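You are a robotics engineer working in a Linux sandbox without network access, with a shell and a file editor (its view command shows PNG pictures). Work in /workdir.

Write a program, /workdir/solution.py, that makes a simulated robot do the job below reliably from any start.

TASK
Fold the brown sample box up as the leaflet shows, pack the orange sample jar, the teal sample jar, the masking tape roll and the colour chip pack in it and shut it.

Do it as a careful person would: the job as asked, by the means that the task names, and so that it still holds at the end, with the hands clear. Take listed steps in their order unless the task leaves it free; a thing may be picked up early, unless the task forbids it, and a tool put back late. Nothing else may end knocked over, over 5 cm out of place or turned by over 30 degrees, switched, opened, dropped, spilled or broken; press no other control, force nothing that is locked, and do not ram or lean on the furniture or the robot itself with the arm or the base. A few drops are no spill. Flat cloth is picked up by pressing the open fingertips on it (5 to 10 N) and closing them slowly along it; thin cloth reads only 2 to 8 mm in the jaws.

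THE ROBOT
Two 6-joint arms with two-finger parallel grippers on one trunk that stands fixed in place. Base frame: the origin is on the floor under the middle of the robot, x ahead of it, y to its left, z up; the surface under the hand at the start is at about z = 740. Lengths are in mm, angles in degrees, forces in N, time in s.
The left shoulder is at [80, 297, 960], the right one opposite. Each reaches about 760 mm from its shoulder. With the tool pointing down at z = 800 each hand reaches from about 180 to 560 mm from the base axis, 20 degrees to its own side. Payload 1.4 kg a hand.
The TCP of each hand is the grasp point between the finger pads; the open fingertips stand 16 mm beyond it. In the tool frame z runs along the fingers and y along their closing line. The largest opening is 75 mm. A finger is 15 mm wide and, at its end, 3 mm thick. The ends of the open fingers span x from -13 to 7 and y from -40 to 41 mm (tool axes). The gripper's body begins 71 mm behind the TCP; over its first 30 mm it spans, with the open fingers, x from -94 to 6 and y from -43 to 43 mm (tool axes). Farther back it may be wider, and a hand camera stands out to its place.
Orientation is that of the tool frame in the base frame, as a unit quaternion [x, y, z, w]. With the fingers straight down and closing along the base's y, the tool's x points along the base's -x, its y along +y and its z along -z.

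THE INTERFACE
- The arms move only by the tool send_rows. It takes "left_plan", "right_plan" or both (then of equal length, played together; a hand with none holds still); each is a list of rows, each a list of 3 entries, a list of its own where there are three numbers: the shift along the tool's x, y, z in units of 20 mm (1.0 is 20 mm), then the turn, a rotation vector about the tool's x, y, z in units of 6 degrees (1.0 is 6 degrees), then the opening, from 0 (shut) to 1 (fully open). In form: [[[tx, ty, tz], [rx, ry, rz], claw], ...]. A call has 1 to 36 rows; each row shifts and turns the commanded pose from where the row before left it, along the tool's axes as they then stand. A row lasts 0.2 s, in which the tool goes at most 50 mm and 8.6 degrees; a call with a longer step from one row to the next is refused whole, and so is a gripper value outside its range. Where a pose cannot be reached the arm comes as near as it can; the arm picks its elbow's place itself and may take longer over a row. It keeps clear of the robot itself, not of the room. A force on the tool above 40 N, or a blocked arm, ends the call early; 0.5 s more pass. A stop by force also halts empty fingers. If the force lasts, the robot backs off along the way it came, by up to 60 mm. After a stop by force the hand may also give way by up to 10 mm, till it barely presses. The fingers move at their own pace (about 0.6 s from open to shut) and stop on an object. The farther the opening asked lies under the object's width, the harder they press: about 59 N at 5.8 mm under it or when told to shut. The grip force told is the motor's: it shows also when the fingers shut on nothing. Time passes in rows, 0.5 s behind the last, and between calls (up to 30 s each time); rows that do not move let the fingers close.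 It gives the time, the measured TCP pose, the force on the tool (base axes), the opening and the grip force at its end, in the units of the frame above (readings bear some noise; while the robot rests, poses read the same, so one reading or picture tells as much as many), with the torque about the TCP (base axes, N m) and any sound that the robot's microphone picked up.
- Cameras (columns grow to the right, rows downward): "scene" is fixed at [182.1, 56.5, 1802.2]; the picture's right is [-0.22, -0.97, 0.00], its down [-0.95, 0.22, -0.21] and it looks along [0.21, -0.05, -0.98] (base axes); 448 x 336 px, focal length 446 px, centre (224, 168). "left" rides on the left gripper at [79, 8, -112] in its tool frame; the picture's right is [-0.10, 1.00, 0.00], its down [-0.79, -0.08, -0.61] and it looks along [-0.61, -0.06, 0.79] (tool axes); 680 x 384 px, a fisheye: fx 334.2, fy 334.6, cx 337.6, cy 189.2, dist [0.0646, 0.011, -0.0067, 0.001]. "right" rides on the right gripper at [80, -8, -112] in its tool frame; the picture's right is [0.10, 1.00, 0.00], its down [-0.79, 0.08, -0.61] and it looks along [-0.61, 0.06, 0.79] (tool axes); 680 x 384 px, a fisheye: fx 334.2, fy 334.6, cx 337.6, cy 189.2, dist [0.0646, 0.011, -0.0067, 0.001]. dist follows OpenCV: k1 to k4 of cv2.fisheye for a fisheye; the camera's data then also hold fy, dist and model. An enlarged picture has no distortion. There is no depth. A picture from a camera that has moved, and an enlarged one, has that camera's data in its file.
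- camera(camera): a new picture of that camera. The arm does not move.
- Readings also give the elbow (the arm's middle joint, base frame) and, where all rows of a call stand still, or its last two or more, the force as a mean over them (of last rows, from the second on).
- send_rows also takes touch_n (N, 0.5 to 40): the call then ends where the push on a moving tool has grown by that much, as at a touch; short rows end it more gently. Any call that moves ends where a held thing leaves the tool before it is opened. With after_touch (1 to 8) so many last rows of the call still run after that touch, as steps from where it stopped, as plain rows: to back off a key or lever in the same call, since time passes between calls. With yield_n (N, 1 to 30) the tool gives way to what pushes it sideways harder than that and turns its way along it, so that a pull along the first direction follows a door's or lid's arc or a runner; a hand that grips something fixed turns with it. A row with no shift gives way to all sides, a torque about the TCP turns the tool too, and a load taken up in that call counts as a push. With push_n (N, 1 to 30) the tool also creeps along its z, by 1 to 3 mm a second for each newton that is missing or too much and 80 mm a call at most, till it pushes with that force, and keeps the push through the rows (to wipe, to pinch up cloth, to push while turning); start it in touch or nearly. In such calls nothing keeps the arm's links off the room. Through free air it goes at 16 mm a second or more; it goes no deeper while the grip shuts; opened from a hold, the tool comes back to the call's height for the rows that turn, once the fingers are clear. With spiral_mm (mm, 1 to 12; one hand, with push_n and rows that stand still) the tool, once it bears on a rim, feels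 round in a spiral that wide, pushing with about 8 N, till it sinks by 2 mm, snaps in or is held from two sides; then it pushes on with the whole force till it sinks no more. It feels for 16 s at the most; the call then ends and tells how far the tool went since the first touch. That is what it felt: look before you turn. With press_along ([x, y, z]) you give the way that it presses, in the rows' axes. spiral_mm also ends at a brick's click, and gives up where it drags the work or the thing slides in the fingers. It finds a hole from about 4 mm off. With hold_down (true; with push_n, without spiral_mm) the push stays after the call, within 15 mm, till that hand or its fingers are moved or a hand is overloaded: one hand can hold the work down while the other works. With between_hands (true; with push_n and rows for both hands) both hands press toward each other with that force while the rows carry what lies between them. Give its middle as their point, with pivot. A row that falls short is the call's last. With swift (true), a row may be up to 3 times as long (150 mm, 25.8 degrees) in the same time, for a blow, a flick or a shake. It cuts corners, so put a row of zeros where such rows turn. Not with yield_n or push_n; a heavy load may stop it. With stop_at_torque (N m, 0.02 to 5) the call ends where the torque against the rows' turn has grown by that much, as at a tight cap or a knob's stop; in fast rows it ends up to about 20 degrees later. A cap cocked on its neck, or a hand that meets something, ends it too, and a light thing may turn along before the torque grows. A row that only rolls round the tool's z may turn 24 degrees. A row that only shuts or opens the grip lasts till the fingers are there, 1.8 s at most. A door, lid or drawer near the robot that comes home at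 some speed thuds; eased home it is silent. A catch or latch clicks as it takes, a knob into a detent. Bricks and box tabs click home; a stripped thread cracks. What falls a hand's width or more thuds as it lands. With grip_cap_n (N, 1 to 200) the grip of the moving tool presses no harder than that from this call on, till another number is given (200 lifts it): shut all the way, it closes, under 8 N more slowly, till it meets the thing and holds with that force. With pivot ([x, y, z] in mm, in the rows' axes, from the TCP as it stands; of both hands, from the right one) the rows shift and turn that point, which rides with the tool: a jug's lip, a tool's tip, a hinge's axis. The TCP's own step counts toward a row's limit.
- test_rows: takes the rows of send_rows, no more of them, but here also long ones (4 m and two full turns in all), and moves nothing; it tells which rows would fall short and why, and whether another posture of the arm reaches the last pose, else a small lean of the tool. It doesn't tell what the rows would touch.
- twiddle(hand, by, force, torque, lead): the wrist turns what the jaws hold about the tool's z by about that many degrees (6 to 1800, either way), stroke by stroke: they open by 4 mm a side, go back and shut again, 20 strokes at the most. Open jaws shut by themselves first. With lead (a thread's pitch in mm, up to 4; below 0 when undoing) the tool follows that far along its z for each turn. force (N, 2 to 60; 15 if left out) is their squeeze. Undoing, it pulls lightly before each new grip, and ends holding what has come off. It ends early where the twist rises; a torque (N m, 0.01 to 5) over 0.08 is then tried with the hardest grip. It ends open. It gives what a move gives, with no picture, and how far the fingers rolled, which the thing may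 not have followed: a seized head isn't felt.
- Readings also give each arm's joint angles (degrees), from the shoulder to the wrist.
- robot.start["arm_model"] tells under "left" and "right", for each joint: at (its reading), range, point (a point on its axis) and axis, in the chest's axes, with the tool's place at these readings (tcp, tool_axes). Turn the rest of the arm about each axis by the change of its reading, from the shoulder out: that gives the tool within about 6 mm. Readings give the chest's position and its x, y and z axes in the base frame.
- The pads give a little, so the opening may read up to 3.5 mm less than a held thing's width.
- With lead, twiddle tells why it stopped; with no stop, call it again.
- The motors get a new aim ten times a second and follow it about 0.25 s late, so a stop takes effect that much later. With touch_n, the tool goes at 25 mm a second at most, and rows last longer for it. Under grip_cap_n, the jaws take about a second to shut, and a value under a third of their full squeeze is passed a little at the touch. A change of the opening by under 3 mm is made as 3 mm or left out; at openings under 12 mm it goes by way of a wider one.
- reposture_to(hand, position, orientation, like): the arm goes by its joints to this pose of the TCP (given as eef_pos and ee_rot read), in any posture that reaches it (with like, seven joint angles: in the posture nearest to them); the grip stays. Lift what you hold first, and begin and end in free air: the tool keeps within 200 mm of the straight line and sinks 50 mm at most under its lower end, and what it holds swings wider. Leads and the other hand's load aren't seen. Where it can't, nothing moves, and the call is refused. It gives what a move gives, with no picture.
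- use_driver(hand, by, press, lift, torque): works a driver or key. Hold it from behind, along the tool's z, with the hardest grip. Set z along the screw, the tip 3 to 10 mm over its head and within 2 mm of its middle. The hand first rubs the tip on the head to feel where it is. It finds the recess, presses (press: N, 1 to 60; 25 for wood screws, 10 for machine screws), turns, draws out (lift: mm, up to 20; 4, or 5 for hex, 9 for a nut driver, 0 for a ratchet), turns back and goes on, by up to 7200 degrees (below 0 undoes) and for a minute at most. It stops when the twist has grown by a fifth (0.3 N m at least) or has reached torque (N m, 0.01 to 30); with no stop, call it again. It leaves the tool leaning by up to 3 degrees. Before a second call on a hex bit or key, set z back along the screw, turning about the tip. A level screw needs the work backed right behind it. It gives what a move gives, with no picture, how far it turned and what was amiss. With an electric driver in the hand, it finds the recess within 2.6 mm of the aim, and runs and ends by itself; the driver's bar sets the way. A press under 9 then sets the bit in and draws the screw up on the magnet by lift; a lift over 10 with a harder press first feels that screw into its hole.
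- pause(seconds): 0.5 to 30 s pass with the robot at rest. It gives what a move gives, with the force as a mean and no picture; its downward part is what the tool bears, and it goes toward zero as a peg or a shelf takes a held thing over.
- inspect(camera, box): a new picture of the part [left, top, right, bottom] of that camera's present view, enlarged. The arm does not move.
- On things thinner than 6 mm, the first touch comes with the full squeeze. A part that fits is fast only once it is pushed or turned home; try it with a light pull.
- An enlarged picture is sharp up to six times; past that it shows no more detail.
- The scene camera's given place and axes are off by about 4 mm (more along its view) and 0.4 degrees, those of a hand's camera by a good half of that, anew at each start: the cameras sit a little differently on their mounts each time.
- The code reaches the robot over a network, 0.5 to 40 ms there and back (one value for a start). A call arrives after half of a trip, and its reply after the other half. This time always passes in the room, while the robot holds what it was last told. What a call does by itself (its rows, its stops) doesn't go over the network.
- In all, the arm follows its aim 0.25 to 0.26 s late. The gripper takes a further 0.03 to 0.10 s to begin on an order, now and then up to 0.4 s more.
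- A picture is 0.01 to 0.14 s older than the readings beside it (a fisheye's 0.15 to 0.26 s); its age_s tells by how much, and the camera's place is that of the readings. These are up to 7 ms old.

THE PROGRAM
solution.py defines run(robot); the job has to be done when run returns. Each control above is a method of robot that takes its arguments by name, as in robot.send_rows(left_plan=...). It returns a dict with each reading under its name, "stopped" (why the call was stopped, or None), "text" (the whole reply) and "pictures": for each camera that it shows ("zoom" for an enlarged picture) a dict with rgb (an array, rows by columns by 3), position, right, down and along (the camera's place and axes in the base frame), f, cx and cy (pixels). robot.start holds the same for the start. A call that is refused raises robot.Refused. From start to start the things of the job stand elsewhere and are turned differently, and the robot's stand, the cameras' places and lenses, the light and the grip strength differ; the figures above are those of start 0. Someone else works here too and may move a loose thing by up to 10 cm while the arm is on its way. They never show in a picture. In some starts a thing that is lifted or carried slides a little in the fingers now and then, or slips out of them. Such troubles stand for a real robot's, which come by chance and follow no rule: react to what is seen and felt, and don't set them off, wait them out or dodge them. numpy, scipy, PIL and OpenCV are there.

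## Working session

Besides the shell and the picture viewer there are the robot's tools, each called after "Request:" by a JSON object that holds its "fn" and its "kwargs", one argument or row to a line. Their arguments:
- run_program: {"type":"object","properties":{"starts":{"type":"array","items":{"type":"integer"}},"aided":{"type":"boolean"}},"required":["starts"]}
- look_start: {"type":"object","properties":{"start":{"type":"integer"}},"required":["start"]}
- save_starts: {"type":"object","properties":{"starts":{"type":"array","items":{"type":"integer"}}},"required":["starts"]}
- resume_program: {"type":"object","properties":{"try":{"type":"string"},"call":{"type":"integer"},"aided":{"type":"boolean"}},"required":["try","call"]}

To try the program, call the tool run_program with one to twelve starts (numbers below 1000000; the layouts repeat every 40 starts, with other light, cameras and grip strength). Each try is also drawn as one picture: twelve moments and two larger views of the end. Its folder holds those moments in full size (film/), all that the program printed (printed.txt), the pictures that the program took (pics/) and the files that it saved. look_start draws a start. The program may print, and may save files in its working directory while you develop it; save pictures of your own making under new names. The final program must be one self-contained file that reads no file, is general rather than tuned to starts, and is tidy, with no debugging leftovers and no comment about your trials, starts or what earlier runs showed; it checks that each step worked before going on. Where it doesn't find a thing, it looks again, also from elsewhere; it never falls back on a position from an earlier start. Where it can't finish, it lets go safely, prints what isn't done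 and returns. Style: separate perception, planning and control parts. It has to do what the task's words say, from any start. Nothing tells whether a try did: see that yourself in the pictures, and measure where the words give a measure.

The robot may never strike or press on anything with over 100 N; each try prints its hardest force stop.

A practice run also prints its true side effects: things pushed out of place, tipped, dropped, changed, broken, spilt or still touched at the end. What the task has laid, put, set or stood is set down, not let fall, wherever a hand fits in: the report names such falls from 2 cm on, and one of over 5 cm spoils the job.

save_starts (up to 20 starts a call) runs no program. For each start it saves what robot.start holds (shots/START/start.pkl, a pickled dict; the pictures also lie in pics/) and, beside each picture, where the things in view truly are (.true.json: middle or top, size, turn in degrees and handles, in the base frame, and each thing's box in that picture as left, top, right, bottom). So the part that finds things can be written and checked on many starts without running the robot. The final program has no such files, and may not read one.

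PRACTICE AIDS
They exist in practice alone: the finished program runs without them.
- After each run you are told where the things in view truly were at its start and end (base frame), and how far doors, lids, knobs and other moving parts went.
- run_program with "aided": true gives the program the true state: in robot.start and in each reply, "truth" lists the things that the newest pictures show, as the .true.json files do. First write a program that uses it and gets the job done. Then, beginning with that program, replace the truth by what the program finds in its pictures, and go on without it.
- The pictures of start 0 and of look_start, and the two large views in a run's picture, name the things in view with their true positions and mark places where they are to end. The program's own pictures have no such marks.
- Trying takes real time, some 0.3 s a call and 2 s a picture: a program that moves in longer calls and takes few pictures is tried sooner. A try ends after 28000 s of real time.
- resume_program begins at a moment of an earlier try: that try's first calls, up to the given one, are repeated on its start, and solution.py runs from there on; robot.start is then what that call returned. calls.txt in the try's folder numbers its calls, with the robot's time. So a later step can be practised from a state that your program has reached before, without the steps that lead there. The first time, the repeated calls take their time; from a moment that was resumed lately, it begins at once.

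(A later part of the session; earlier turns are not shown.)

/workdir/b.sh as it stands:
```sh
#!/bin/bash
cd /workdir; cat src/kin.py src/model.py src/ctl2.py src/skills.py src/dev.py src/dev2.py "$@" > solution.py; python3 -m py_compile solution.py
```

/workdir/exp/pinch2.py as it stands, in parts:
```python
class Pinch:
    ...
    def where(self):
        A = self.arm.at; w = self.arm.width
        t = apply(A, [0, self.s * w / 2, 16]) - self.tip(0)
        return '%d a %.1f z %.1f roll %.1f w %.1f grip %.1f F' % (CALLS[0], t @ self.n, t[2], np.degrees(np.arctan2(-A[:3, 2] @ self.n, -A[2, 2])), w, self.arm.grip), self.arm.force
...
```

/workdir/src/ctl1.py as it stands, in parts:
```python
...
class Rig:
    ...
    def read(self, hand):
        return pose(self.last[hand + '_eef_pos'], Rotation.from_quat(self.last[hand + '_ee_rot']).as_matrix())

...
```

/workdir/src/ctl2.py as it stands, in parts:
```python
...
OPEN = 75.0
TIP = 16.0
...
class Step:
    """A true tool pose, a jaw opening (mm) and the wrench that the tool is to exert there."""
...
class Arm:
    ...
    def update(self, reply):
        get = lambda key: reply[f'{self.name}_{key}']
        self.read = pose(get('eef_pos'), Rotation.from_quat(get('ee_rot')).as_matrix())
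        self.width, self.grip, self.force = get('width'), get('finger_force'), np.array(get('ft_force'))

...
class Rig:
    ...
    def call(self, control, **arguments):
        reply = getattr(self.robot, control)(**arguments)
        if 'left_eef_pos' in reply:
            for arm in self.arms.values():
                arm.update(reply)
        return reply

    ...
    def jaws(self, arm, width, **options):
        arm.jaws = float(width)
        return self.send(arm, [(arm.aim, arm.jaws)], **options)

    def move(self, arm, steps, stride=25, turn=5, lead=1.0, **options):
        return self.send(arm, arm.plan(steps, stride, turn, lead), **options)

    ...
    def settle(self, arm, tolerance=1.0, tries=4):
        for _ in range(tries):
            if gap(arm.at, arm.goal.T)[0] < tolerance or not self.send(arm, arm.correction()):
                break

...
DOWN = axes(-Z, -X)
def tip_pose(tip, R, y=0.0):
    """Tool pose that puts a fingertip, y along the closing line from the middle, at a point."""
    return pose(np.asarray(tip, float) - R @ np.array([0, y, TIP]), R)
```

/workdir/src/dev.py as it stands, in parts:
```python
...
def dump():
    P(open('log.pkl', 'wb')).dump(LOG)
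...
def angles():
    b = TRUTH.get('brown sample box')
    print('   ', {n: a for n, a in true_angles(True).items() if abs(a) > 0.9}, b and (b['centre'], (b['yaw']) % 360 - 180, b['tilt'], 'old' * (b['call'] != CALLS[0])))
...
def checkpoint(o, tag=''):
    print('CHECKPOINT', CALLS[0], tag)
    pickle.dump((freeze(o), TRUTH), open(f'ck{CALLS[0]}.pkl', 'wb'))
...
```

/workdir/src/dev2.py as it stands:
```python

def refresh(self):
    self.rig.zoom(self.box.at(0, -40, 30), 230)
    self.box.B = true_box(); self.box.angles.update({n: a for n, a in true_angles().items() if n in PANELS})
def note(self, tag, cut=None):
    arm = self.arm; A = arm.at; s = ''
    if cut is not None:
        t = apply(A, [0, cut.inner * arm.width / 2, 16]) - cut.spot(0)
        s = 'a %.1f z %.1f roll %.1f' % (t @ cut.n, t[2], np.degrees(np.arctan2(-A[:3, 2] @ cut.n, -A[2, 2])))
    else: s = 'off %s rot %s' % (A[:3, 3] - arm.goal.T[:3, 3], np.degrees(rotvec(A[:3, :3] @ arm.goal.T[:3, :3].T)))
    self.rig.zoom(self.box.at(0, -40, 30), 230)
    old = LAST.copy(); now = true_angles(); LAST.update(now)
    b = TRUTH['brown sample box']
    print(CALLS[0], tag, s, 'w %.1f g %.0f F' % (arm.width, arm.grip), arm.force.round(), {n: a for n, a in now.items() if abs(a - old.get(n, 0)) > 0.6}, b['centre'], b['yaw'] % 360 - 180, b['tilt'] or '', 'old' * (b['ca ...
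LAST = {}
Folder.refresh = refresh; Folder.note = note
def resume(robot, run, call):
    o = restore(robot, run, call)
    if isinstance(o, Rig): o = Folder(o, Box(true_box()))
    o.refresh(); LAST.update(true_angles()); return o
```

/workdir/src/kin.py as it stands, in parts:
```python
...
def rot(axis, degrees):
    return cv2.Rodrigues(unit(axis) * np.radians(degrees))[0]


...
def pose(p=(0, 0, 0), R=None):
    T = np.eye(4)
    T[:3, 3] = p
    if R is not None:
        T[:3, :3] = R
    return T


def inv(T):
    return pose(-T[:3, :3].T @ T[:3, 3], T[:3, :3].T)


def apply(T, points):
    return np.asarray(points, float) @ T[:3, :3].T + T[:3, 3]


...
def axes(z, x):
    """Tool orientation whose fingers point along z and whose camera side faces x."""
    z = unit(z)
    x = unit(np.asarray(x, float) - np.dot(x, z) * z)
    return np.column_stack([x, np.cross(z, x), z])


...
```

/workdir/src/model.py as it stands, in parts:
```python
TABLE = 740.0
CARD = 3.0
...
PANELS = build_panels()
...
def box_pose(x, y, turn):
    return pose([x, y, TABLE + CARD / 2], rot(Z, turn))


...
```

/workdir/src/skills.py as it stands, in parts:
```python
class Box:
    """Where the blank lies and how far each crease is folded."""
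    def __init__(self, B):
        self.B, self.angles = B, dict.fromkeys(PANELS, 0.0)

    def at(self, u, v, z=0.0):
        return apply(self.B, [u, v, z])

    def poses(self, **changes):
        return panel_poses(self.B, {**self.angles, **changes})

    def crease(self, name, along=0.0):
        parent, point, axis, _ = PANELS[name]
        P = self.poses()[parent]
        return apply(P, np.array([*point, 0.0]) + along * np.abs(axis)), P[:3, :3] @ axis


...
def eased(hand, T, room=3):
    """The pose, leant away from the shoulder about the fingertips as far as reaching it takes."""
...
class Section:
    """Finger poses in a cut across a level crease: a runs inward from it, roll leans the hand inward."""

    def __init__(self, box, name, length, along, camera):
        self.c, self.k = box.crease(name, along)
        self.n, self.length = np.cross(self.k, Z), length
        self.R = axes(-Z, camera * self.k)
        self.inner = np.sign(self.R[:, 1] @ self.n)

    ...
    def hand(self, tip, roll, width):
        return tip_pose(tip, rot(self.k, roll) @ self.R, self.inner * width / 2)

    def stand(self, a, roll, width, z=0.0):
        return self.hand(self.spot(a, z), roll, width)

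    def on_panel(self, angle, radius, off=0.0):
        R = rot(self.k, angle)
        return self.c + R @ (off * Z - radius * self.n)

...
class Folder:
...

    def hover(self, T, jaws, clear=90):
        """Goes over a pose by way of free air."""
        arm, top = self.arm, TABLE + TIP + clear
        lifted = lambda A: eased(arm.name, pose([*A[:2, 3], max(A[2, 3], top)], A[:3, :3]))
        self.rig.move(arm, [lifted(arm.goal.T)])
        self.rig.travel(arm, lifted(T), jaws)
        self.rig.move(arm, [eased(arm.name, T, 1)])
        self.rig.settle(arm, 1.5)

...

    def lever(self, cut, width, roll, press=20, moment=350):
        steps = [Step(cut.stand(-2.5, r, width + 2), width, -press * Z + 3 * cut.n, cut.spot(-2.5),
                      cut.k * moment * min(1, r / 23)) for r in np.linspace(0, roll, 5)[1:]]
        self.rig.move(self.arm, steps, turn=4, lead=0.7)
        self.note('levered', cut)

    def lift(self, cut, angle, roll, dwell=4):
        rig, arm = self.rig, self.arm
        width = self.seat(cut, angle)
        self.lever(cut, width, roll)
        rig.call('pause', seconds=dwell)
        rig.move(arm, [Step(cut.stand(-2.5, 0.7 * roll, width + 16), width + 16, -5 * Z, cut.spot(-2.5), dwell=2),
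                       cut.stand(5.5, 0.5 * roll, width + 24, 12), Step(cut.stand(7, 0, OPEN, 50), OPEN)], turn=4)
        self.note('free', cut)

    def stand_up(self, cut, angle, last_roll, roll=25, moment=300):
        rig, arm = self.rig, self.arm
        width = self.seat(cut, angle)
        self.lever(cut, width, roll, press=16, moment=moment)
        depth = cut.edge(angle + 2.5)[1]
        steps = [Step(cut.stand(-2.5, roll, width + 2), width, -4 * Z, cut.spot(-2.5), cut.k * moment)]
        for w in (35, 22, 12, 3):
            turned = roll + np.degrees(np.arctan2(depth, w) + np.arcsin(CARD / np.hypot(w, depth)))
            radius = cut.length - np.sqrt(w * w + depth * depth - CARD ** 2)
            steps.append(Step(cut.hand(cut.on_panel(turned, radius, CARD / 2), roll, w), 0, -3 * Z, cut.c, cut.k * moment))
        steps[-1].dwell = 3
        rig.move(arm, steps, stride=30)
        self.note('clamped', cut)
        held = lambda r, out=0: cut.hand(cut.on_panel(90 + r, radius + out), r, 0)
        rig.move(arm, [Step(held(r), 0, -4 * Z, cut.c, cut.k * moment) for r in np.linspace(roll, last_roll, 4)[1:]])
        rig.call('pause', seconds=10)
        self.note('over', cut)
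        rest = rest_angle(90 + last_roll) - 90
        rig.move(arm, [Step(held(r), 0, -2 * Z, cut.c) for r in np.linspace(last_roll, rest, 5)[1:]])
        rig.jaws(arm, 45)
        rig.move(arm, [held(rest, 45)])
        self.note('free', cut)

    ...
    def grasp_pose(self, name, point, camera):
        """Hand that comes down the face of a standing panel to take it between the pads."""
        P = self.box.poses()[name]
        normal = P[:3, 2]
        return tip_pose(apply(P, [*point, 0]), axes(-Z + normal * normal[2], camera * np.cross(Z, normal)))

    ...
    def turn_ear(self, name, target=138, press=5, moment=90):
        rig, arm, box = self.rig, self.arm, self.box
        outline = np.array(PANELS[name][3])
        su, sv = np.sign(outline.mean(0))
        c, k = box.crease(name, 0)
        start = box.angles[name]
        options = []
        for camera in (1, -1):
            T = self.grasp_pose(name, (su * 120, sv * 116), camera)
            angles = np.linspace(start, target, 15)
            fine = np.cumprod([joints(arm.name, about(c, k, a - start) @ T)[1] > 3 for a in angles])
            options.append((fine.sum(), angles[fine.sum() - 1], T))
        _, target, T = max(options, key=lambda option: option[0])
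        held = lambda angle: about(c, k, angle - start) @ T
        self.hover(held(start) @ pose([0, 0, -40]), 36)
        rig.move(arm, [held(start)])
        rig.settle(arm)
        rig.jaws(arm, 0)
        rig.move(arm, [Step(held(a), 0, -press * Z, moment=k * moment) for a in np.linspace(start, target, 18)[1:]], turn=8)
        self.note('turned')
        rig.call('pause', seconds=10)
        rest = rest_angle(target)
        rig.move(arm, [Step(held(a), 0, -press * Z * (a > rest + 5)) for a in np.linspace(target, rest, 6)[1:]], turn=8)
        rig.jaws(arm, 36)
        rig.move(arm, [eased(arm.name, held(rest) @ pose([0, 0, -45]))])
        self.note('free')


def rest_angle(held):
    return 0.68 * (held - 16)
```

View /workdir/tmp/a.png

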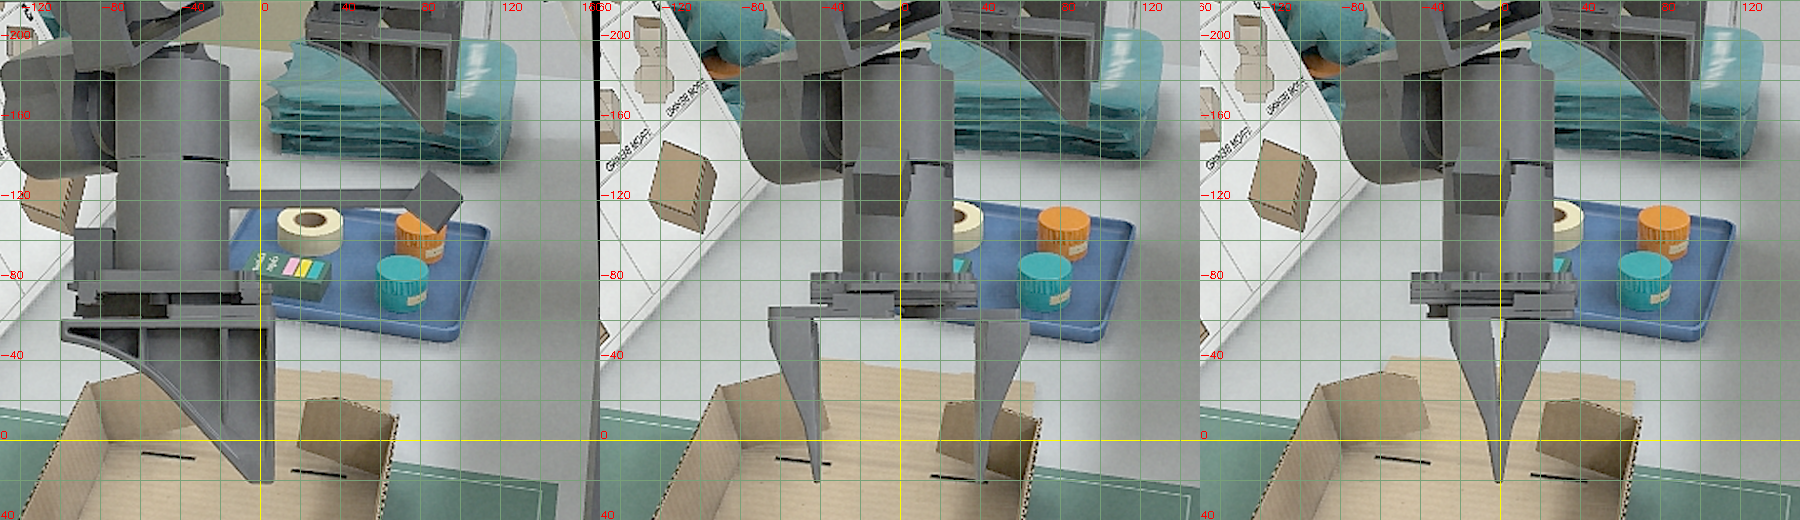

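```bash
cd /workdir
cat > tools/clear.py <<'EOF'
exec(open('/workdir/tools/dev.py').read()); exec(open('/workdir/src/ctl2.py').read()); exec(open('/workdir/src/skills.py').read())
np.set_printoptions(precision=1,suppress=True,linewidth=200)
def cloud(w, hull=False):
    parts={}
    S=np.arange(0,81,2.)
    xm=np.interp(S,[0,70],[-6,-98]) if hull else np.interp(S,[0,20,40,54,64,70],[-6,-23,-40,-58,-78,-98])
    for sg,n in ((1,'f+'),(-1,'f-')):
        p=[]
        for s,x0 in zip(S,xm):
            t=min(3+0.3*s,24)
            for x in np.linspace(x0,7,int((7-x0)/3)+2):
                for y in np.linspace(0,t,int(t/3)+2): p.append((x,sg*(w/2+y),16-s))
        parts[n]=np.array(p)
    g=lambda *r: np.stack(np.meshgrid(*[np.linspace(a,b,int(abs(b-a)/4)+2) for a,b in r]),-1).reshape(-1,3)
    parts['body']=np.r_[g((-96,6),(-43,43),(-66,-88)),g((-73,-15),(-29,29),(-88,-200))]
    parts['cam']=np.r_[g((72,100),(-20,20),(-107,-138)),g((-15,72),(-8,8),(-120,-128))]
    return parts
_c={}
def pdist(P,outline,pts):
    q=apply(inv(P),pts); o=np.array(outline,float); a,b=o,np.roll(o,-1,0); d=b-a
    t=np.clip(((q[:,None,:2]-a)*d).sum(-1)/(d*d).sum(-1),0,1); e=np.linalg.norm(q[:,None,:2]-a-t[...,None]*d,axis=-1).min(1)
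    r=q[:,None,:2]-a; cr=d[:,0]*r[...,1]-d[:,1]*r[...,0]; inside=(cr>=0).all(1)|(cr<=0).all(1)
    h=np.abs(q[:,2])-1.5
    return np.where(inside,h,np.hypot(e,np.maximum(h,0)))
def clear(box,T,w,skip=(),hull=False,lim=8,**ang):
    key=(round(w),hull)
    if key not in _c: _c[key]=cloud(w,hull)
    out={}
    for n,P in box.poses(**ang).items():
        if n in skip: continue
        for pn,p in _c[key].items():
            d=pdist(P,PANELS[n][3],apply(T,p)).min()
            if d<lim: out[n+'/'+pn]=round(float(d),1)
    return out
def mk(x=360,y=-170,th=0,**a):
    b=Box(box_pose(x,y,th)); b.angles.update({'near':82,'far':82,**{n:80 for n in PANELS if 'ear' in n and n!='near'and 'wing' not in n},**a}); return b
EOF
cat > tmp/c.py <<'EOF'
exec(open('/workdir/tools/clear.py').read())
b=mk(); print(b.angles)
for hull in (False,True):
  for off in (20,35,45):
    for r in (20,25,30,35,40,45):
        s=Section(b,'top',58.6,-off,-1)
        print(hull,off,r,clear(b,s.stand(-2.5,r,54),54,skip=('front','top','inner'),hull=hull))
EOF
python3 tmp/c.py
```

```text
{'base': 0.0, 'front': 0.0, 'top': 0.0, 'inner': 0.0, 'back': 0.0, 'lid': 0.0, 'flap': 0.0, 'far': 82, 'far wing': 0.0, 'far front ear': 80, 'far back ear': 80, 'near': 82, 'near wing': 0.0, 'near front ear': 80, 'near back ear': 80}
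False 20 20 {'far front ear/f-': 4.5}
False 20 25 {'far front ear/f-': -1.3}
False 20 30 {'far front ear/f-': -1.4, 'far front ear/body': 7.9}
False 20 35 {'far front ear/f-': -1.5, 'far front ear/body': 6.1}
False 20 40 {'far front ear/f-': -1.5, 'far front ear/body': 5.3}
False 20 45 {'far front ear/f-': -1.5, 'far front ear/body': 4.9, 'near front ear/f-': 7.7}
False 35 20 {'far front ear/f-': 4.5, 'near front ear/f-': 5.7}
False 35 25 {'far front ear/f-': -1.4, 'near front ear/f-': 0.2}
False 35 30 {'far front ear/f-': -1.5, 'far front ear/body': 8.0, 'near front ear/f-': -1.3}
False 35 35 {'far front ear/f-': -1.5, 'far front ear/body': 6.1, 'near front ear/f-': -1.3}
False 35 40 {'far front ear/f-': -1.5, 'far front ear/body': 5.5, 'near front ear/f-': -1.5}
False 35 45 {'far front ear/f-': -1.5, 'far front ear/body': 5.3, 'near front ear/f-': -1.4}
False 45 20 {'far front ear/f-': 5.2, 'near front ear/f-': 5.0}
False 45 25 {'far front ear/f-': 0.1, 'near front ear/f-': -1.4}
False 45 30 {'far front ear/f-': -1.1, 'near front ear/f-': -1.4}
False 45 35 {'far front ear/f-': -1.3, 'near front ear/f-': -1.5}
False 45 40 {'far front ear/f-': -1.4, 'far front ear/body': 8.0, 'near front ear/f-': -1.5, 'near front ear/body': 8.0}
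False 45 45 {'far front ear/f-': -1.4, 'far front ear/body': 7.7, 'near front ear/f-': -1.5, 'near front ear/body': 7.7}
True 20 20 {'far front ear/f-': 4.5}
True 20 25 {'far front ear/f-': -1.4}
True 20 30 {'far front ear/f-': -1.5, 'far front ear/body': 7.9}
True 20 35 {'far front ear/f-': -1.5, 'far front ear/body': 6.1}
True 20 40 {'far front ear/f-': -1.5, 'far front ear/body': 5.3}
True 20 45 {'far front ear/f-': -1.5, 'far front ear/body': 4.9, 'near front ear/f-': 7.7}
True 35 20 {'far front ear/f-': 4.5, 'near front ear/f-': 5.7}
True 35 25 {'far front ear/f-': -1.4, 'near front ear/f-': 0.2}
True 35 30 {'far front ear/f-': -1.4, 'far front ear/body': 8.0, 'near front ear/f-': -1.3}
True 35 35 {'far front ear/f-': -1.5, 'far front ear/body': 6.1, 'near front ear/f-': -1.3}
True 35 40 {'far front ear/f-': -1.5, 'far front ear/body': 5.5, 'near front ear/f-': -1.5}
True 35 45 {'far front ear/f-': -1.5, 'far front ear/body': 5.3, 'near front ear/f-': -1.4}
True 45 20 {'far front ear/f-': 5.1, 'near front ear/f-': 5.0}
True 45 25 {'far front ear/f-': -1.1, 'near front ear/f-': -1.4}
True 45 30 {'far front ear/f-': -1.4, 'near front ear/f-': -1.4}
True 45 35 {'far front ear/f-': -1.5, 'near front ear/f-': -1.5}
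True 45 40 {'far front ear/f-': -1.5, 'far front ear/body': 8.0, 'near front ear/f-': -1.5, 'near front ear/body': 8.0}
True 45 45 {'far front ear/f-': -1.5, 'far front ear/body': 7.7, 'near front ear/f-': -1.5, 'near front ear/body': 7.7}
```

```bash
cd /workdir && python3 - <<'EOF'
s=open('/workdir/src/skills.py').read()
s=s.replace('''    def __init__(self, box, name, length, along, camera):
        self.c, self.k = box.crease(name, along)
        self.n, self.length = np.cross(self.k, Z), length
        self.R = axes(-Z, camera * self.k)''','''    def __init__(self, box, name, length, along, camera, pitch=0):
        self.c, self.k = box.crease(name, along)
        self.n, self.length = np.cross(self.k, Z), length
        self.R = rot(self.n, pitch) @ axes(-Z, camera * self.k)''')
s=s.replace('''    def hover(self, T, jaws, clear=90):
        """Goes over a pose by way of free air."""
        arm, top = self.arm, TABLE + TIP + clear''','''    def hover(self, T, jaws, clear=90, arm=None):
        """Goes over a pose by way of free air."""
        arm, top = arm or self.arm, TABLE + TIP + clear''')
s=s.replace('''        steps = [Step(cut.stand(-2.5, r, width + 2), width, -press''','''        steps = [Step(cut.stand(-2.5, r, width + 2), width - 3.2 * (r > 12), -press''')
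s=s.replace("for r in np.linspace(0, roll, 5)[1:]]\n        self.rig.move","for r in np.linspace(0, roll, 7)[1:]]\n        self.rig.move")
s=s.replace("rig.move(arm, [held(rest, 45)])","rig.move(arm, [eased(arm.name, held(rest, 45))])")
s=s.replace('''

def rest_angle''','''
    def pin(self, v=-58, lean=10, press=25):
        rig, arm, box = self.rig, self.arm, self.box
        R = box.B[:3, :3] @ rot(X, lean) @ DOWN
        spot = box.at(-20, v, CARD / 2)
        self.hover(tip_pose(spot + 65 * Z, R), 0)
        rig.move(arm, [tip_pose(spot + 3 * Z, R)])
        rig.settle(arm, 1.5)
        rig.move(arm, [Step(tip_pose(spot, R), 0, -press * Z, spot)], lead=0)
        self.note('pinned')

    def raise_front(self, cut, total, last=75):
        rig, arm = self.rig, rig_left(self)
        def push(front, fold, gap=0):
            point = cut.on_panel(front, 59.8) + rot(cut.k, front + fold) @ (-18 * cut.n - (CARD / 2 + gap) * Z)
            return cut.outer(point, -40, OPEN)
        self.hover(pose(45 * Z) @ push(0, total, 18), OPEN, arm=arm)
        rig.move(arm, [push(0, total, 18)])
        rig.settle(arm, 1.5)
        self.note('behind', arm=arm)
        a0 = 0
        for a1 in (10, 25, 50, last):
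            rig.move(arm, [Step(push(a, total + 25), None, 5 * cut.n) for a in np.linspace(a0, a1, 4)], stride=10)
            self.note('front %d' % a1, arm=arm)
            a0 = a1
        rig.call('pause', seconds=6)
        rest = rest_angle(last)
        rig.move(arm, [push(a, total + 10) for a in np.linspace(last, rest, 5)] + [push(rest, total, 20)], stride=10)
        self.note('free', arm=arm)

    def roll_over(self, cut, front):
        rig, arm = self.rig, rig_left(self)
        push = lambda angle, radius=42, gap=0: cut.outer(cut.on_panel(angle, radius, -CARD / 2 - gap), -45, OPEN)
        rig.move(arm, [push(front, 85, -5), push(front, 75, 12), push(front, 42, 8)], stride=12)
        rig.settle(arm, 1.5)
        self.note('under', arm=arm)
        rig.move(arm, [Step(push(a), None, 6 * cut.n * a / 90) for a in np.linspace(front, 90, 6)], stride=10)
        self.note('upright', arm=arm)
        for down in (-20, 0, 20, 35, 50, 65, 80, 90):
            strip = np.radians(15 + 0.68 * down)
            hinge = cut.on_panel(90, 53) + 6.8 * (np.sin(strip) * cut.n + np.cos(strip) * Z)
            face = rot(cut.k, down)
            tip = hinge + face @ (40 * cut.n + CARD / 2 * Z)
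            roll = np.interp(down, (-20, 0, 20, 35), (-40, -22, -8, 0))
            width = ((tip - cut.c) @ cut.n + CARD / 2) / np.cos(np.radians(roll))
            rig.move(arm, [Step(cut.hand(tip, roll, width), width - 1, -8 * Z + 3 * cut.n)], stride=8, turn=4, grip_cap_n=200)
            self.note('down %d' % down, arm=arm)
        rig.jaws(arm, 0)
        self.note('squeezed', arm=arm)
        rig.jaws(arm, 25)
        self.note('opened', arm=arm)


def rig_left(f):
    return f.rig.arms['left']


def rest_angle''')
s=s.replace('''    def stand(self''','''    def outer(self, tip, roll, width):
        return self.hand(tip, roll, -width)

    def stand(self''')
open('/workdir/src/skills.py','w').write(s)
s=open('/workdir/src/dev2.py').read()
s=s.replace("def note(self, tag, cut=None):\n    arm = self.arm;","def note(self, tag, cut=None, arm=None):\n    arm = arm or self.arm;")
open('/workdir/src/dev2.py','w').write(s)
EOF
cat > exp/e22.py <<'EOF'

def run(robot):
    f = resume(robot,'031',354); box=f.box
    try:
        cut=lambda: Section(box,'top',58.6,-15,-1)
        tot=lambda: box.angles['top']+box.angles['inner']
        f.lift(cut(),0,22); f.refresh()
        f.stand_up(cut(),tot(),45,roll=22); f.refresh(); 
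        f.pin(); f.refresh(); checkpoint(f)
        f.raise_front(Section(box,'front',53,-15,-1),tot()); f.refresh(); checkpoint(f)
        f.roll_over(Section(box,'front',53,-15,-1),box.angles['front']); checkpoint(f)
    except Failure as e: print(e)
    finally: dump()
EOF
./b.sh exp/e22.py
```

```text
(no output)
```

Request:
{"fn": "resume_program", "kwargs": {
  "try": "031_start17",
  "call": 354,
  "aided": true
}}

```text
start 17: the program ran to its end; ended at 763 s after 108 calls; force stops 0; side effects: sample box is still touched; sample box front is still touched; picture: runs/033_start17/film.png
truly, at the start (base frame, mm): brown sample box middle [404.0, -114.0, 741.0], turned -171.0 degrees; orange sample jar middle [305.0, 228.0, 759.0], turned -87.0 degrees; brown sample box inside top [404.0, -115.0, 743.0], turned -171.0 degrees; teal sample jar middle [309.0, 152.0, 759.0], turned -87.0 degrees; masking tape roll middle [395.0, 231.0, 753.0], turned -177.0 degrees; colour chip pack middle [399.0, 155.0, 753.0], turned -87.0 degrees; brown sample box right front ear middle [270.0, -21.0, 741.0], turned to -0.0 degrees (shut 90.0, open 0.0); picking tray middle [355.0, 193.0, 747.0], turned -87.0 degrees; brown sample box right side middle [287.0, -132.0, 741.0], turned to -0.0 degrees (shut 90.0, open 0.0); brown sample box front wall middle [386.0, -2.0, 741.0], turned to -0.0 degrees (shut 90.0, open 0.0); brown sample box wall top middle [382.0, 28.0, 741.0], turned to 0.0 degrees (shut 90.0, open 0.0); brown sample box inner wall middle [377.0, 57.0, 741.0], turned to 0.0 degrees (shut 90.0, open 0.0); folded teal t-shirt middle [364.0, 478.0, 792.0], turned -90.0 degrees; brown sample box right back ear middle [305.0,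 -243.0, 741.0], turned to 0.0 degrees (shut 90.0, open 0.0); folded teal t-shirt middle [377.0, 477.0, 771.0], turned -89.0 degrees; folded teal t-shirt middle [368.0, 480.0, 750.0], turned -91.0 degrees
truly, at the end (base frame, mm): brown sample box middle [379.0, -163.0, 741.0], turned 178.0 degrees; orange sample jar middle [305.0, 228.0, 759.0], turned -87.0 degrees; brown sample box inside top [379.0, -165.0, 743.0], turned 178.0 degrees; teal sample jar middle [309.0, 152.0, 759.0], turned -87.0 degrees; masking tape roll middle [395.0, 231.0, 753.0], turned -177.0 degrees; colour chip pack middle [399.0, 155.0, 753.0], turned -87.0 degrees; brown sample box front wall middle [383.0, -50.0, 742.0], turned to -0.0 degrees (shut 90.0, open 0.0); brown sample box right front ear middle [316.0, -72.0, 772.0], turned to 79.0 degrees (shut 90.0, open 0.0); brown sample box right back ear middle [308.0, -248.0, 772.0], turned to 80.0 degrees (shut 90.0, open 0.0); brown sample box back wall middle [374.0, -276.0, 742.0], turned to 0.0 degrees (shut 90.0, open 0.0); brown sample box wall top middle [385.0, -20.0, 742.0], turned to 0.1 degrees (shut 90.0, open 0.0); brown sample box left front ear middle [452.0, -76.0, 774.0], turned to 76.3 degrees (shut 90.0, open 0.0); brown sample box right side middle [283.0, -159.0, 768.0], turned to 81.9 degrees (shut 90.0, open 0.0); brown sample box left back ear middle [445.0, -258.0, 774.0], turned to 73.0 degrees (shut 90.0, open 0.0); brown sample box inner wall middle [386.0, 9.0, 742.0], turned to 2.0 degrees (shut 90.0, open 0.0); brown sample box left side middle [476.0, -167.0, 767.0], turned to 76.6 degrees (shut 90.0, open 0.0)
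truly, parts that move: brown sample box right front ear turns from 90 (shut) to 0 (open) degrees: -0 at the start, -0 to 80.3 on the way, 79 at the end; brown sample box right side turns from 90 (shut) to 0 (open) degrees: -0 at the start, -0 to 81.9 on the way, 81.9 at the end; brown sample box front wall turns from 90 (shut) to 0 (open) degrees: -0 at the start, -0.1 to 0.2 on the way, -0 at the end; brown sample box wall top turns from 90 (shut) to 0 (open) degrees: 0 at the start, -1.5 to 9.2 on the way, 0.1 at the end; brown sample box inner wall turns from 90 (shut) to 0 (open) degrees: 0 at the start, -0.1 to 17.2 on the way, 2 at the end; brown sample box right back ear turns from 90 (shut) to 0 (open) degrees: 0 at the start, 0 to 80.4 on the way, 80 at the end; brown sample box left back ear turns from 90 (shut) to 0 (open) degrees: 73.6 at the start, 73 to 73.6 on the way, 73 at the end; brown sample box left side turns from 90 (shut) to 0 (open) degrees: 76.5 at the start, 76.5 to 76.6 on the way, 76.6 at the end
 over a 45.8 z 22.1 roll 41.9 w 0.0 g 42 F [-0.  0.  2.] {} [379.0, -161.0, 742.0] -2.0  
397 free a 5.8 z 99.3 roll -8.6 w 45.2 g 0 F [-3. -2. -1.] {} [379.0, -161.0, 742.0] -2.0  
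410 pinned off [-3.4 -5.6 -2.9] rot [-1.9  0.3  0. ] w 0.0 g 31 F [ 1.  0. 20.] {} [379.0, -161.0, 741.0] -2.0  
CHECKPOINT 411 
422 behind off [-0.7 -1.8  9.5] rot [-1.5  1.2  0. ] w 74.1 g 0 F [-4. 11. 28.] {'top': -1.5, 'inner': 1.4} [379.0, -162.0, 741.0] -2.0  
424 front 10 off [ -4.2 -10.9   4. ] rot [-2.4  0.2 -1.3] w 74.9 g 0 F [-1. -0. -4.] {'inner': 2.0} [379.0, -162.0, 741.0] -2.0  
426 front 25 off [ -5.6 -13.    5.6] rot [-2.7  0.6 -1.3] w 74.9 g 0 F [-0.  1. -3.] {} [379.0, -162.0, 741.0] -2.0  
428 front 50 off [ -6.  -14.3   6.2] rot [-2.6  0.3 -1.5] w 74.9 g 0 F [ 0.  1. -3.] {} [379.0, -162.0, 741.0] -2.0  
430 front 75 off [ -6.1 -14.4  11.1] rot [-3.1 -0.  -1.6] w 74.9 g 0 F [-5.  4.  0.] {} [379.0, -162.0, 741.0] -2.0  
433 free off [-1.5  0.7 -1.6] rot [ 0.7 -0.   0.1] w 74.9 g 0 F [-2.  1.  2.] {} [379.0, -162.0, 741.0] -2.0  
CHECKPOINT 434 
440 under off [ 3.3 -5.   5.7] rot [-1.8 -0.5 -0.2] w 74.5 g 0 F [-1. -0.  3.] {'top': 0.1} [379.0, -163.0, 741.0] -2.0  
442 upright off [ -5.9 -16.5  14.3] rot [-3.2 -0.4 -1.8] w 74.9 g 0 F [-2.  3.  1.] {} [379.0, -163.0, 741.0] -2.0  
444 down -20 off [-13.3   6.8 -29.3] rot [ 3.9  1.3 -0.1] w 50.2 g 0 F [-3.  3.  1.] {} [379.0, -163.0, 741.0] -2.0  
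446 down 0 off [ -7.2   2.1 -23. ] rot [ 1.7  0.2 -1.2] w 46.0 g 0 F [-5.  5.  1.] {} [379.0, -163.0, 741.0] -2.0  
448 down 20 off [ -5.9  -3.1 -23.1] rot [ 0.2  0.6 -0.3] w 42.2 g 0 F [-5.  6.  1.] {} [379.0, -163.0, 741.0] -2.0  
450 down 35 off [ -5.5  -8.8 -25.3] rot [-1.   0.6 -0.3] w 38.0 g 0 F [-6.  8.  0.] {} [379.0, -163.0, 741.0] -2.0  
452 down 50 off [-11.2  -2.1 -28.6] rot [1.1 1.6 0.2] w 31.9 g 0 F [ 5. -6. -1.] {'near front ear': 79.0} [379.0, -163.0, 741.0] -2.0  
454 down 65 off [-12.5  -7.  -24.8] rot [0.1 1.3 0.2] w 25.1 g 0 F [ 5. -8.  1.] {} [379.0, -163.0, 741.0] -2.0  
456 down 80 off [-13.7 -12.1 -20.5] rot [-0.8  1.  -0.5] w 14.8 g 0 F [ 4. -8.  1.] {} [379.0, -163.0, 741.0] -2.0  
458 down 90 off [-10.8 -10.2 -18.9] rot [-0.8  1.2 -0.3] w 7.6 g 0 F [ 5. -9.  2.] {} [379.0, -163.0, 741.0] -2.0  
460 squeezed off [-10.9  -9.4 -18.7] rot [-0.9  1.  -0.4] w 0.0 g 44 F [ 6. -8.  2.] {} [379.0, -163.0, 741.0] -2.0  
462 opened off [ -6.4  -4.4 -18.9] rot [-0.3  0.6 -0.2] w 25.1 g 0 F [ 1. -3. -0.] {} [379.0, -163.0, 741.0] -2.0  
CHECKPOINT 462
```

```bash
cd /workdir; cat runs/033*/printed.txt | cut -c1-220 | head -9; cat runs/033*/calls.txt | sed -n 355,400p | cut -c1-150
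```

```text
370 seated a -2.4 z -1.7 roll -2.5 w 55.9 g 12 F [-2.  0. 17.] {} [378.0, -156.0, 742.0] -2.0  
372 levered a -1.7 z -1.1 roll 20.7 w 52.1 g 6 F [ 1.  4. 19.] {'top': 9.2, 'inner': 15.7} [378.0, -157.0, 742.0] -2.0  
375 free a 5.7 z 52.6 roll 0.3 w 74.9 g 0 F [-7. -6.  0.] {'top': 0.1, 'inner': 2.3, 'far front ear': 76.6} [379.0, -159.0, 742.0] -2.0  
386 seated a -1.6 z -1.9 roll -2.2 w 55.9 g 13 F [-1. -1. 17.] {} [379.0, -160.0, 742.0] -2.0  
388 levered a -2.5 z -0.5 roll 20.8 w 50.9 g 3 F [ 2.  4. 14.] {'top': 8.4, 'inner': 17.2} [379.0, -162.0, 742.0] -2.0  
390 clamped a 21.8 z 37.6 roll 21.0 w 0.0 g 42 F [ 4.  3. -2.] {'top': -0.1, 'inner': 2.3} [379.0, -161.0, 742.0] -2.0  
393 over a 45.8 z 22.1 roll 41.9 w 0.0 g 42 F [-0.  0.  2.] {} [379.0, -161.0, 742.0] -2.0  
397 free a 5.8 z 99.3 roll -8.6 w 45.2 g 0 F [-3. -2. -1.] {} [379.0, -161.0, 742.0] -2.0  
410 pinned off [-3.4 -5.6 -2.9] rot [-1.9  0.3  0. ] w 0.0 g 31 F [ 1.  0. 20.] {} [379.0, -161.0, 741.0] -2.0  
355 648.8 s inspect
356 649.5 s send_rows
357 651.7 s send_rows
358 653.0 s send_rows
359 653.9 s send_rows
360 654.9 s send_rows
361 655.8 s send_rows
362 656.7 s send_rows
363 657.5 s send_rows
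364 658.4 s send_rows
365 659.4 s send_rows
366 660.4 s send_rows
367 661.9 s send_rows
368 662.6 s send_rows
369 663.6 s send_rows
370 663.6 s inspect
371 665.5 s send_rows
372 665.6 s inspect
373 670.1 s pause
374 673.1 s send_rows
375 673.1 s inspect
376 673.1 s inspect
377 674.1 s send_rows
378 675.0 s send_rows
379 676.1 s send_rows
380 677.1 s send_rows
381 678.0 s send_rows
382 678.7 s send_rows
383 680.3 s send_rows
384 681.0 s send_rows
385 682.0 s send_rows
386 682.0 s inspect
387 683.9 s send_rows
388 684.0 s inspect
389 686.7 s send_rows
390 686.7 s inspect
391 688.5 s send_rows
392 699.0 s pause
393 699.0 s inspect
394 702.0 s send_rows
395 703.5 s send_rows
396 704.5 s send_rows
397 704.5 s inspect
398 704.5 s inspect
399 705.4 s send_rows
400 707.5 s send_rows
```

```bash
cd /workdir && python3 - <<'EOF'
s=open('/workdir/src/skills.py').read()
s=s.replace('''            T = self.grasp_pose(name, (su * 120, sv * 116), camera)
''','''            T = self.grasp_pose(name, (su * 124, sv * 120), camera)
            if T[:3, 0] @ (T[:3, 3] - c) > 0:
                T = self.grasp_pose(name, (su * 124, sv * 130), camera)
''')
open('/workdir/src/skills.py','w').write(s)
EOF
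cat > exp/e22.py <<'EOF'

def run(robot):
    f = resume(robot,'028',253); box=f.box
    try:
        cut=lambda: Section(box,'inner',51.8,-15,-1)
        tot=lambda: box.angles['top']+box.angles['inner']
        f.lift(cut(),0,42); f.refresh()
        for n in ('near front ear','far front ear','near back ear','far back ear'):
            for _ in range(3):
                if box.angles[n]<65: f.turn_ear(n); f.refresh()
        checkpoint(f)
        f.stand_up(cut(),tot(),45,roll=22); f.refresh(); 
        assert tot()>50
        f.pin(); f.refresh(); checkpoint(f)
        f.raise_front(Section(box,'front',53,-15,-1),tot()); f.refresh(); checkpoint(f)
    except Failure as e: print(e)
    finally: dump()
EOF
./b.sh exp/e22.py
```

```text
(no output)
```

Request:
{"fn": "resume_program", "kwargs": {
  "try": "028_start17",
  "call": 253,
  "aided": true
}}

```text
start 17: the program ran to its end; ended at 756 s after 185 calls; force stops 0; side effects: sample box is still touched; picture: runs/034_start17/film.png
truly, at the start (base frame, mm): brown sample box middle [404.0, -114.0, 741.0], turned -171.0 degrees; orange sample jar middle [305.0, 228.0, 759.0], turned -87.0 degrees; brown sample box inside top [404.0, -115.0, 743.0], turned -171.0 degrees; teal sample jar middle [309.0, 152.0, 759.0], turned -87.0 degrees; masking tape roll middle [395.0, 231.0, 753.0], turned -177.0 degrees; colour chip pack middle [399.0, 155.0, 753.0], turned -87.0 degrees; brown sample box right front ear middle [270.0, -21.0, 741.0], turned to -0.0 degrees (shut 90.0, open 0.0); picking tray middle [355.0, 193.0, 747.0], turned -87.0 degrees; brown sample box right side middle [287.0, -132.0, 741.0], turned to -0.0 degrees (shut 90.0, open 0.0); brown sample box front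 wall middle [386.0, -2.0, 741.0], turned to -0.0 degrees (shut 90.0, open 0.0); brown sample box wall top middle [382.0, 28.0, 741.0], turned to 0.0 degrees (shut 90.0, open 0.0); brown sample box inner wall middle [377.0, 57.0, 741.0], turned to 0.0 degrees (shut 90.0, open 0.0); folded teal t-shirt middle [364.0, 478.0, 792.0], turned -90.0 degrees; brown sample box right back ear middle [305.0, -243.0, 741.0], turned to 0.0 degrees (shut 90.0, open 0.0); folded teal t-shirt middle [377.0, 477.0, 771.0], turned -89.0 degrees; folded teal t-shirt middle [368.0, 480.0, 750.0], turned -91.0 degrees
truly, at the end (base frame, mm): brown sample box middle [370.0, -162.0, 741.0], turned 173.0 degrees; orange sample jar middle [305.0, 228.0, 759.0], turned -87.0 degrees; brown sample box inside top [370.0, -163.0, 743.0], turned 173.0 degrees; teal sample jar middle [309.0, 152.0, 759.0], turned -87.0 degrees; masking tape roll middle [395.0, 231.0, 753.0], turned -177.0 degrees; colour chip pack middle [399.0, 155.0, 753.0], turned -87.0 degrees; brown sample box right back ear middle [293.0, -241.0, 771.0], turned to 79.5 degrees (shut 90.0, open 0.0); brown sample box back wall middle [356.0, -274.0, 741.0], turned to 0.0 degrees (shut 90.0, open 0.0); brown sample box inner wall middle [389.0, -10.0, 767.0], turned to 74.7 degrees (shut 90.0, open 0.0); brown sample box right front ear middle [315.0, -64.0, 771.0], turned to 76.4 degrees (shut 90.0, open 0.0); brown sample box left back ear middle [427.0, -260.0, 773.0], turned to 75.6 degrees (shut 90.0, open 0.0); brown sample box right side middle [276.0, -150.0, 768.0], turned to 82.7 degrees (shut 90.0, open 0.0); brown sample box front wall middle [384.0, -49.0, 741.0], turned to -0.0 degrees (shut 90.0, open 0.0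); brown sample box wall top middle [388.0, -20.0, 742.0], turned to 2.0 degrees (shut 90.0, open 0.0); brown sample box left front ear middle [449.0, -83.0, 773.0], turned to 80.2 degrees (shut 90.0, open 0.0); brown sample box left side middle [466.0, -174.0, 768.0], turned to 78.2 degrees (shut 90.0, open 0.0)
truly, parts that move: brown sample box right front ear turns from 90 (shut) to 0 (open) degrees: -0 at the start, -0 to 132.9 on the way, 76.4 at the end; brown sample box right side turns from 90 (shut) to 0 (open) degrees: -0 at the start, -0 to 84 on the way, 82.7 at the end; brown sample box front wall turns from 90 (shut) to 0 (open) degrees: -0 at the start, -0.2 to 6.6 on the way, -0 at the end; brown sample box wall top turns from 90 (shut) to 0 (open) degrees: 0 at the start, -0.2 to 10.4 on the way, 2 at the end; brown sample box inner wall turns from 90 (shut) to 0 (open) degrees: 0 at the start, 0 to 126.7 on the way, 74.7 at the end; brown sample box right back ear turns from 90 (shut) to 0 (open) degrees: 0 at the start, 0 to 135.7 on the way, 79.5 at the end; brown sample box back wall turns from 90 (shut) to 0 (open) degrees: 0 at the start, -0.3 to 0.8 on the way, 0 at the end; brown sample box left side turns from 90 (shut) to 0 (open) degrees: 0.5 at the start, 0.4 to 137.4 on the way, 78.2 at the end
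8  4.2 -1.4] rot [ 0.3 -0.4  0.1] w 36.1 g 0 F [ 2.  1. -2.] {'far front ear': 24.6} [353.0, -178.0, 742.0] -3.0  
330 turned off [-0.4  0.4 -0.1] rot [-0.1  0.1 -0.8] w 2.3 g 57 F [-7. -2.  1.] {'far front ear': 136.0} [355.0, -181.0, 742.0] -1.0  
335 free off [ 3.3  0.5 -2.9] rot [ 0.2 -0.5  0.1] w 36.1 g 0 F [ 0.  0. -1.] {'far front ear': 81.4} [356.0, -184.0, 742.0] -2.0  
351 turned off [-1.1 -0.6  0.9] rot [-0.   0.5 -0.2] w 1.9 g 57 F [2. 2. 4.] {'near back ear': 135.1} [352.0, -180.0, 741.0] 0.0  
356 free off [7.9 1.3 2.6] rot [ 0.3 -1.5  0. ] w 36.1 g 0 F [ 1.  0. -2.] {'near back ear': 80.5} [352.0, -179.0, 742.0] 0.0  
370 turned off [-0.3  0.3 -0.3] rot [0.5 0.4 0.3] w 2.3 g 57 F [-2. -1.  1.] {'far back ear': 130.9} [363.0, -165.0, 742.0] -7.0  
375 free off [ 6.1  1.  -0.1] rot [ 0.5 -0.9 -0. ] w 36.1 g 0 F [ 1.  1. -2.] {'far back ear': 75.8} [363.0, -165.0, 742.0] -7.0  
CHECKPOINT 376 
392 seated a -0.9 z -2.1 roll -2.5 w 46.0 g 17 F [-1.  0. 17.] {'inner': 20.6} [363.0, -166.0, 742.0] -7.0  
394 levered a 1.9 z 1.6 roll 20.5 w 41.4 g 3 F [ 2.  3. 16.] {'top': 1.5, 'inner': 45.0} [361.0, -170.0, 742.0] -8.0  
396 clamped a 4.2 z 33.4 roll 24.4 w 1.9 g 57 F [4. 4. 1.] {'near back ear': 79.5, 'top': 10.4, 'inner': 103.7, 'far front ear': 80.2} [372.0, -155.0, 742.0] -5.0  
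399 over a 22.7 z 23.6 roll 45.9 w 1.9 g 57 F [-0. -1.  8.] {'top': 9.2, 'inner': 126.7} [368.0, -161.0, 742.0] -6.0  
403 free a 7.7 z 78.1 roll -8.7 w 45.2 g 0 F [ 1.  0. -1.] {'top': 1.7, 'inner': 74.8} [370.0, -161.0, 742.0] -7.0  
415 pinned off [-1.7 -6.1 -2.6] rot [-2.1  0.5  0.2] w 0.0 g 44 F [ 1.  0. 19.] {} [370.0, -161.0, 741.0] -7.0  
CHECKPOINT 416 
426 behind off [-1.   0.1 -0.5] rot [-0.   0.3  0.2] w 74.9 g 0 F [ 0. -0. -1.] {} [370.0, -162.0, 741.0] -7.0  
428 front 10 off [-3.5 -8.7  4.9] rot [-1.3  0.6 -0.5] w 74.9 g 0 F [ 1.  2. -2.] {'front': 3.5, 'top': 5.8, 'inner': 104.8} [370.0, -162.0, 741.0] -7.0  
430 front 25 off [-4.2 -6.  -2. ] rot [-0.9  0.9 -0.5] w 74.9 g 0 F [ 1.  2. -4.] {'front': 6.6, 'top': 6.8, 'inner': 107.3} [370.0, -162.0, 741.0] -7.0  
432 front 50 off [ -8.8 -11.7   1. ] rot [-1.5  1.1 -1.1] w 74.9 g 0 F [ 1. -0. -3.] {'front': -0.0, 'top': 2.0, 'inner': 75.1} [370.0, -162.0, 741.0] -7.0  
434 front 75 off [ -7.6 -16.9  12.9] rot [-3.4  0.1 -1.8] w 74.9 g 0 F [-4.  4.  1.] {} [370.0, -162.0, 741.0] -7.0  
437 free off [ 2.   0.7 -4.9] rot [0.4 0.1 0.3] w 74.9 g 0 F [ 5. -3. -2.] {} [370.0, -162.0, 741.0] -7.0  
CHECKPOINT 438
```

```bash
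cd /workdir && cat $(ls -d runs/* | tail -1)/printed.txt | cut -c1-200 | head -18
```

```text
270 seated a -1.0 z -1.5 roll -2.3 w 49.8 g 11 F [-0.  2. 16.] {'inner': 0.8} [354.0, -161.0, 742.0] 0.0  
272 levered a 3.1 z 0.0 roll 39.9 w 46.0 g 14 F [-1.  1. 21.] {'top': 3.0, 'inner': 40.6} [354.0, -164.0, 742.0] 0.0  
275 free a 2.4 z 53.5 roll 1.2 w 74.9 g 0 F [-4. -4.  1.] {'top': -0.2, 'inner': 19.7} [354.0, -164.0, 742.0] 0.0  
288 turned off [-1.5 -0.1 -2.3] rot [-0.1  0.2  0.4] w 1.9 g 57 F [2. 3. 1.] {'near front ear': 132.0} [345.0, -175.0, 742.0] -5.0  
293 free off [5.1 4.2 4.3] rot [ 1.1 -1.1  0. ] w 36.1 g 0 F [ 1. -1. -1.] {'near': 82.0, 'near front ear': 77.0} [346.0, -176.0, 742.0] -7.0  
309 turned off [-2.6 -2.  -8.6] rot [-0.9  0.8 -0.3] w 1.9 g 57 F [4. 3. 1.] {'far': 79.8, 'far front ear': 52.8} [347.0, -185.0, 742.0] -2.0  
314 free off [ 1.8  4.2 -1.4] rot [ 0.3 -0.4  0.1] w 36.1 g 0 F [ 2.  1. -2.] {'far front ear': 24.6} [353.0, -178.0, 742.0] -3.0  
330 turned off [-0.4  0.4 -0.1] rot [-0.1  0.1 -0.8] w 2.3 g 57 F [-7. -2.  1.] {'far front ear': 136.0} [355.0, -181.0, 742.0] -1.0  
335 free off [ 3.3  0.5 -2.9] rot [ 0.2 -0.5  0.1] w 36.1 g 0 F [ 0.  0. -1.] {'far front ear': 81.4} [356.0, -184.0, 742.0] -2.0  
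351 turned off [-1.1 -0.6  0.9] rot [-0.   0.5 -0.2] w 1.9 g 57 F [2. 2. 4.] {'near back ear': 135.1} [352.0, -180.0, 741.0] 0.0  
356 free off [7.9 1.3 2.6] rot [ 0.3 -1.5  0. ] w 36.1 g 0 F [ 1.  0. -2.] {'near back ear': 80.5} [352.0, -179.0, 742.0] 0.0  
370 turned off [-0.3  0.3 -0.3] rot [0.5 0.4 0.3] w 2.3 g 57 F [-2. -1.  1.] {'far back ear': 130.9} [363.0, -165.0, 742.0] -7.0  
375 free off [ 6.1  1.  -0.1] rot [ 0.5 -0.9 -0. ] w 36.1 g 0 F [ 1.  1. -2.] {'far back ear': 75.8} [363.0, -165.0, 742.0] -7.0  
CHECKPOINT 376 
392 seated a -0.9 z -2.1 roll -2.5 w 46.0 g 17 F [-1.  0. 17.] {'inner': 20.6} [363.0, -166.0, 742.0] -7.0  
394 levered a 1.9 z 1.6 roll 20.5 w 41.4 g 3 F [ 2.  3. 16.] {'top': 1.5, 'inner': 45.0} [361.0, -170.0, 742.0] -8.0  
396 clamped a 4.2 z 33.4 roll 24.4 w 1.9 g 57 F [4. 4. 1.] {'near back ear': 79.5, 'top': 10.4, 'inner': 103.7, 'far front ear': 80.2} [372.0, -155.0, 742.0] -5.0  
399 over a 22.7 z 23.6 roll 45.9 w 1.9 g 57 F [-0. -1.  8.] {'top': 9.2, 'inner': 126.7} [368.0, -161.0, 742.0] -6.0  
```

```bash
cd /workdir && python3 - <<'EOF'
s=open('/workdir/src/skills.py').read()
a=s.index("    def raise_front"); b=s.index("def rig_left")
s=s[:a]+'''    def roll_over(self, cut):
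        rig, arm = self.rig, rig_left(self)
        def step(a, z, roll, width, inward=0, up=0):
            tip = cut.spot(a, z)
            return Step(cut.hand(tip, roll, width), width, inward * cut.n + up * Z, tip)
        self.hover(step(-130, 40, -45, 0).T, 0, arm=arm)
        rig.move(arm, [step(-130, 7, -45, 0)])
        rig.settle(arm, 1.5)
        self.note('behind', cut, arm=arm)
        def arc(angle):
            t = np.radians(angle)
            radius, force = np.interp(angle, (5, 45), (97, 79)), np.interp(angle, (5, 30, 100), (1, 3, 4.5))
            return step(-radius * np.cos(t), radius * np.sin(t), np.interp(angle, (60, 106), (-45, -35)), 50 * (angle > 65),
                        force * np.sin(t + 0.4), force * np.cos(t + 0.4))
        for group in ([arc(5), arc(15)], [arc(30), arc(45)], [arc(60), arc(75)], [arc(90), arc(106)],
                      [step(30, 71, -25, 48, 4, -6)], [step(35, 60, -15, 44, 3, -9)], [step(35, 45, -5, 39, 3, -11)], [step(34, 28, 0, 36, 3, -12)],
                      [step(33, 13, 0, 35, 3, -10)], [step(22, 12, 0, 24, 2, -6)], [step(10, 12, 0, 12, 1, -5)]):
            rig.move(arm, group, stride=10, turn=4, grip_cap_n=200)
            self.note('roll', cut, arm=arm)
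        rig.jaws(arm, 0)
        self.note('squeezed', cut, arm=arm)
        checkpoint(self)
        rig.jaws(arm, 25)
        self.note('opened', cut, arm=arm)


'''+s[b:]
s=s.replace("def lever(self, cut, width, roll, press=20, moment=350):","def lever(self, cut, width, roll, press=20, moment=350, tighten=0):").replace("width - 3.2 * (r > 12)","width - tighten * (r > 12)").replace("self.lever(cut, width, roll)\n","self.lever(cut, width, roll, tighten=3.2 * (angle < 8))\n")
open('/workdir/src/skills.py','w').write(s)
EOF
cat > exp/e23.py <<'EOF'

def run(robot):
    f = resume(robot,'034',376); box=f.box
    try:
        f.pin(); f.refresh(); checkpoint(f)
        f.roll_over(Section(box,'front',53,-15,-1)); checkpoint(f)
    except Failure as e: print(e)
    finally: dump()
EOF
./b.sh exp/e23.py
```

```text
(no output)
```

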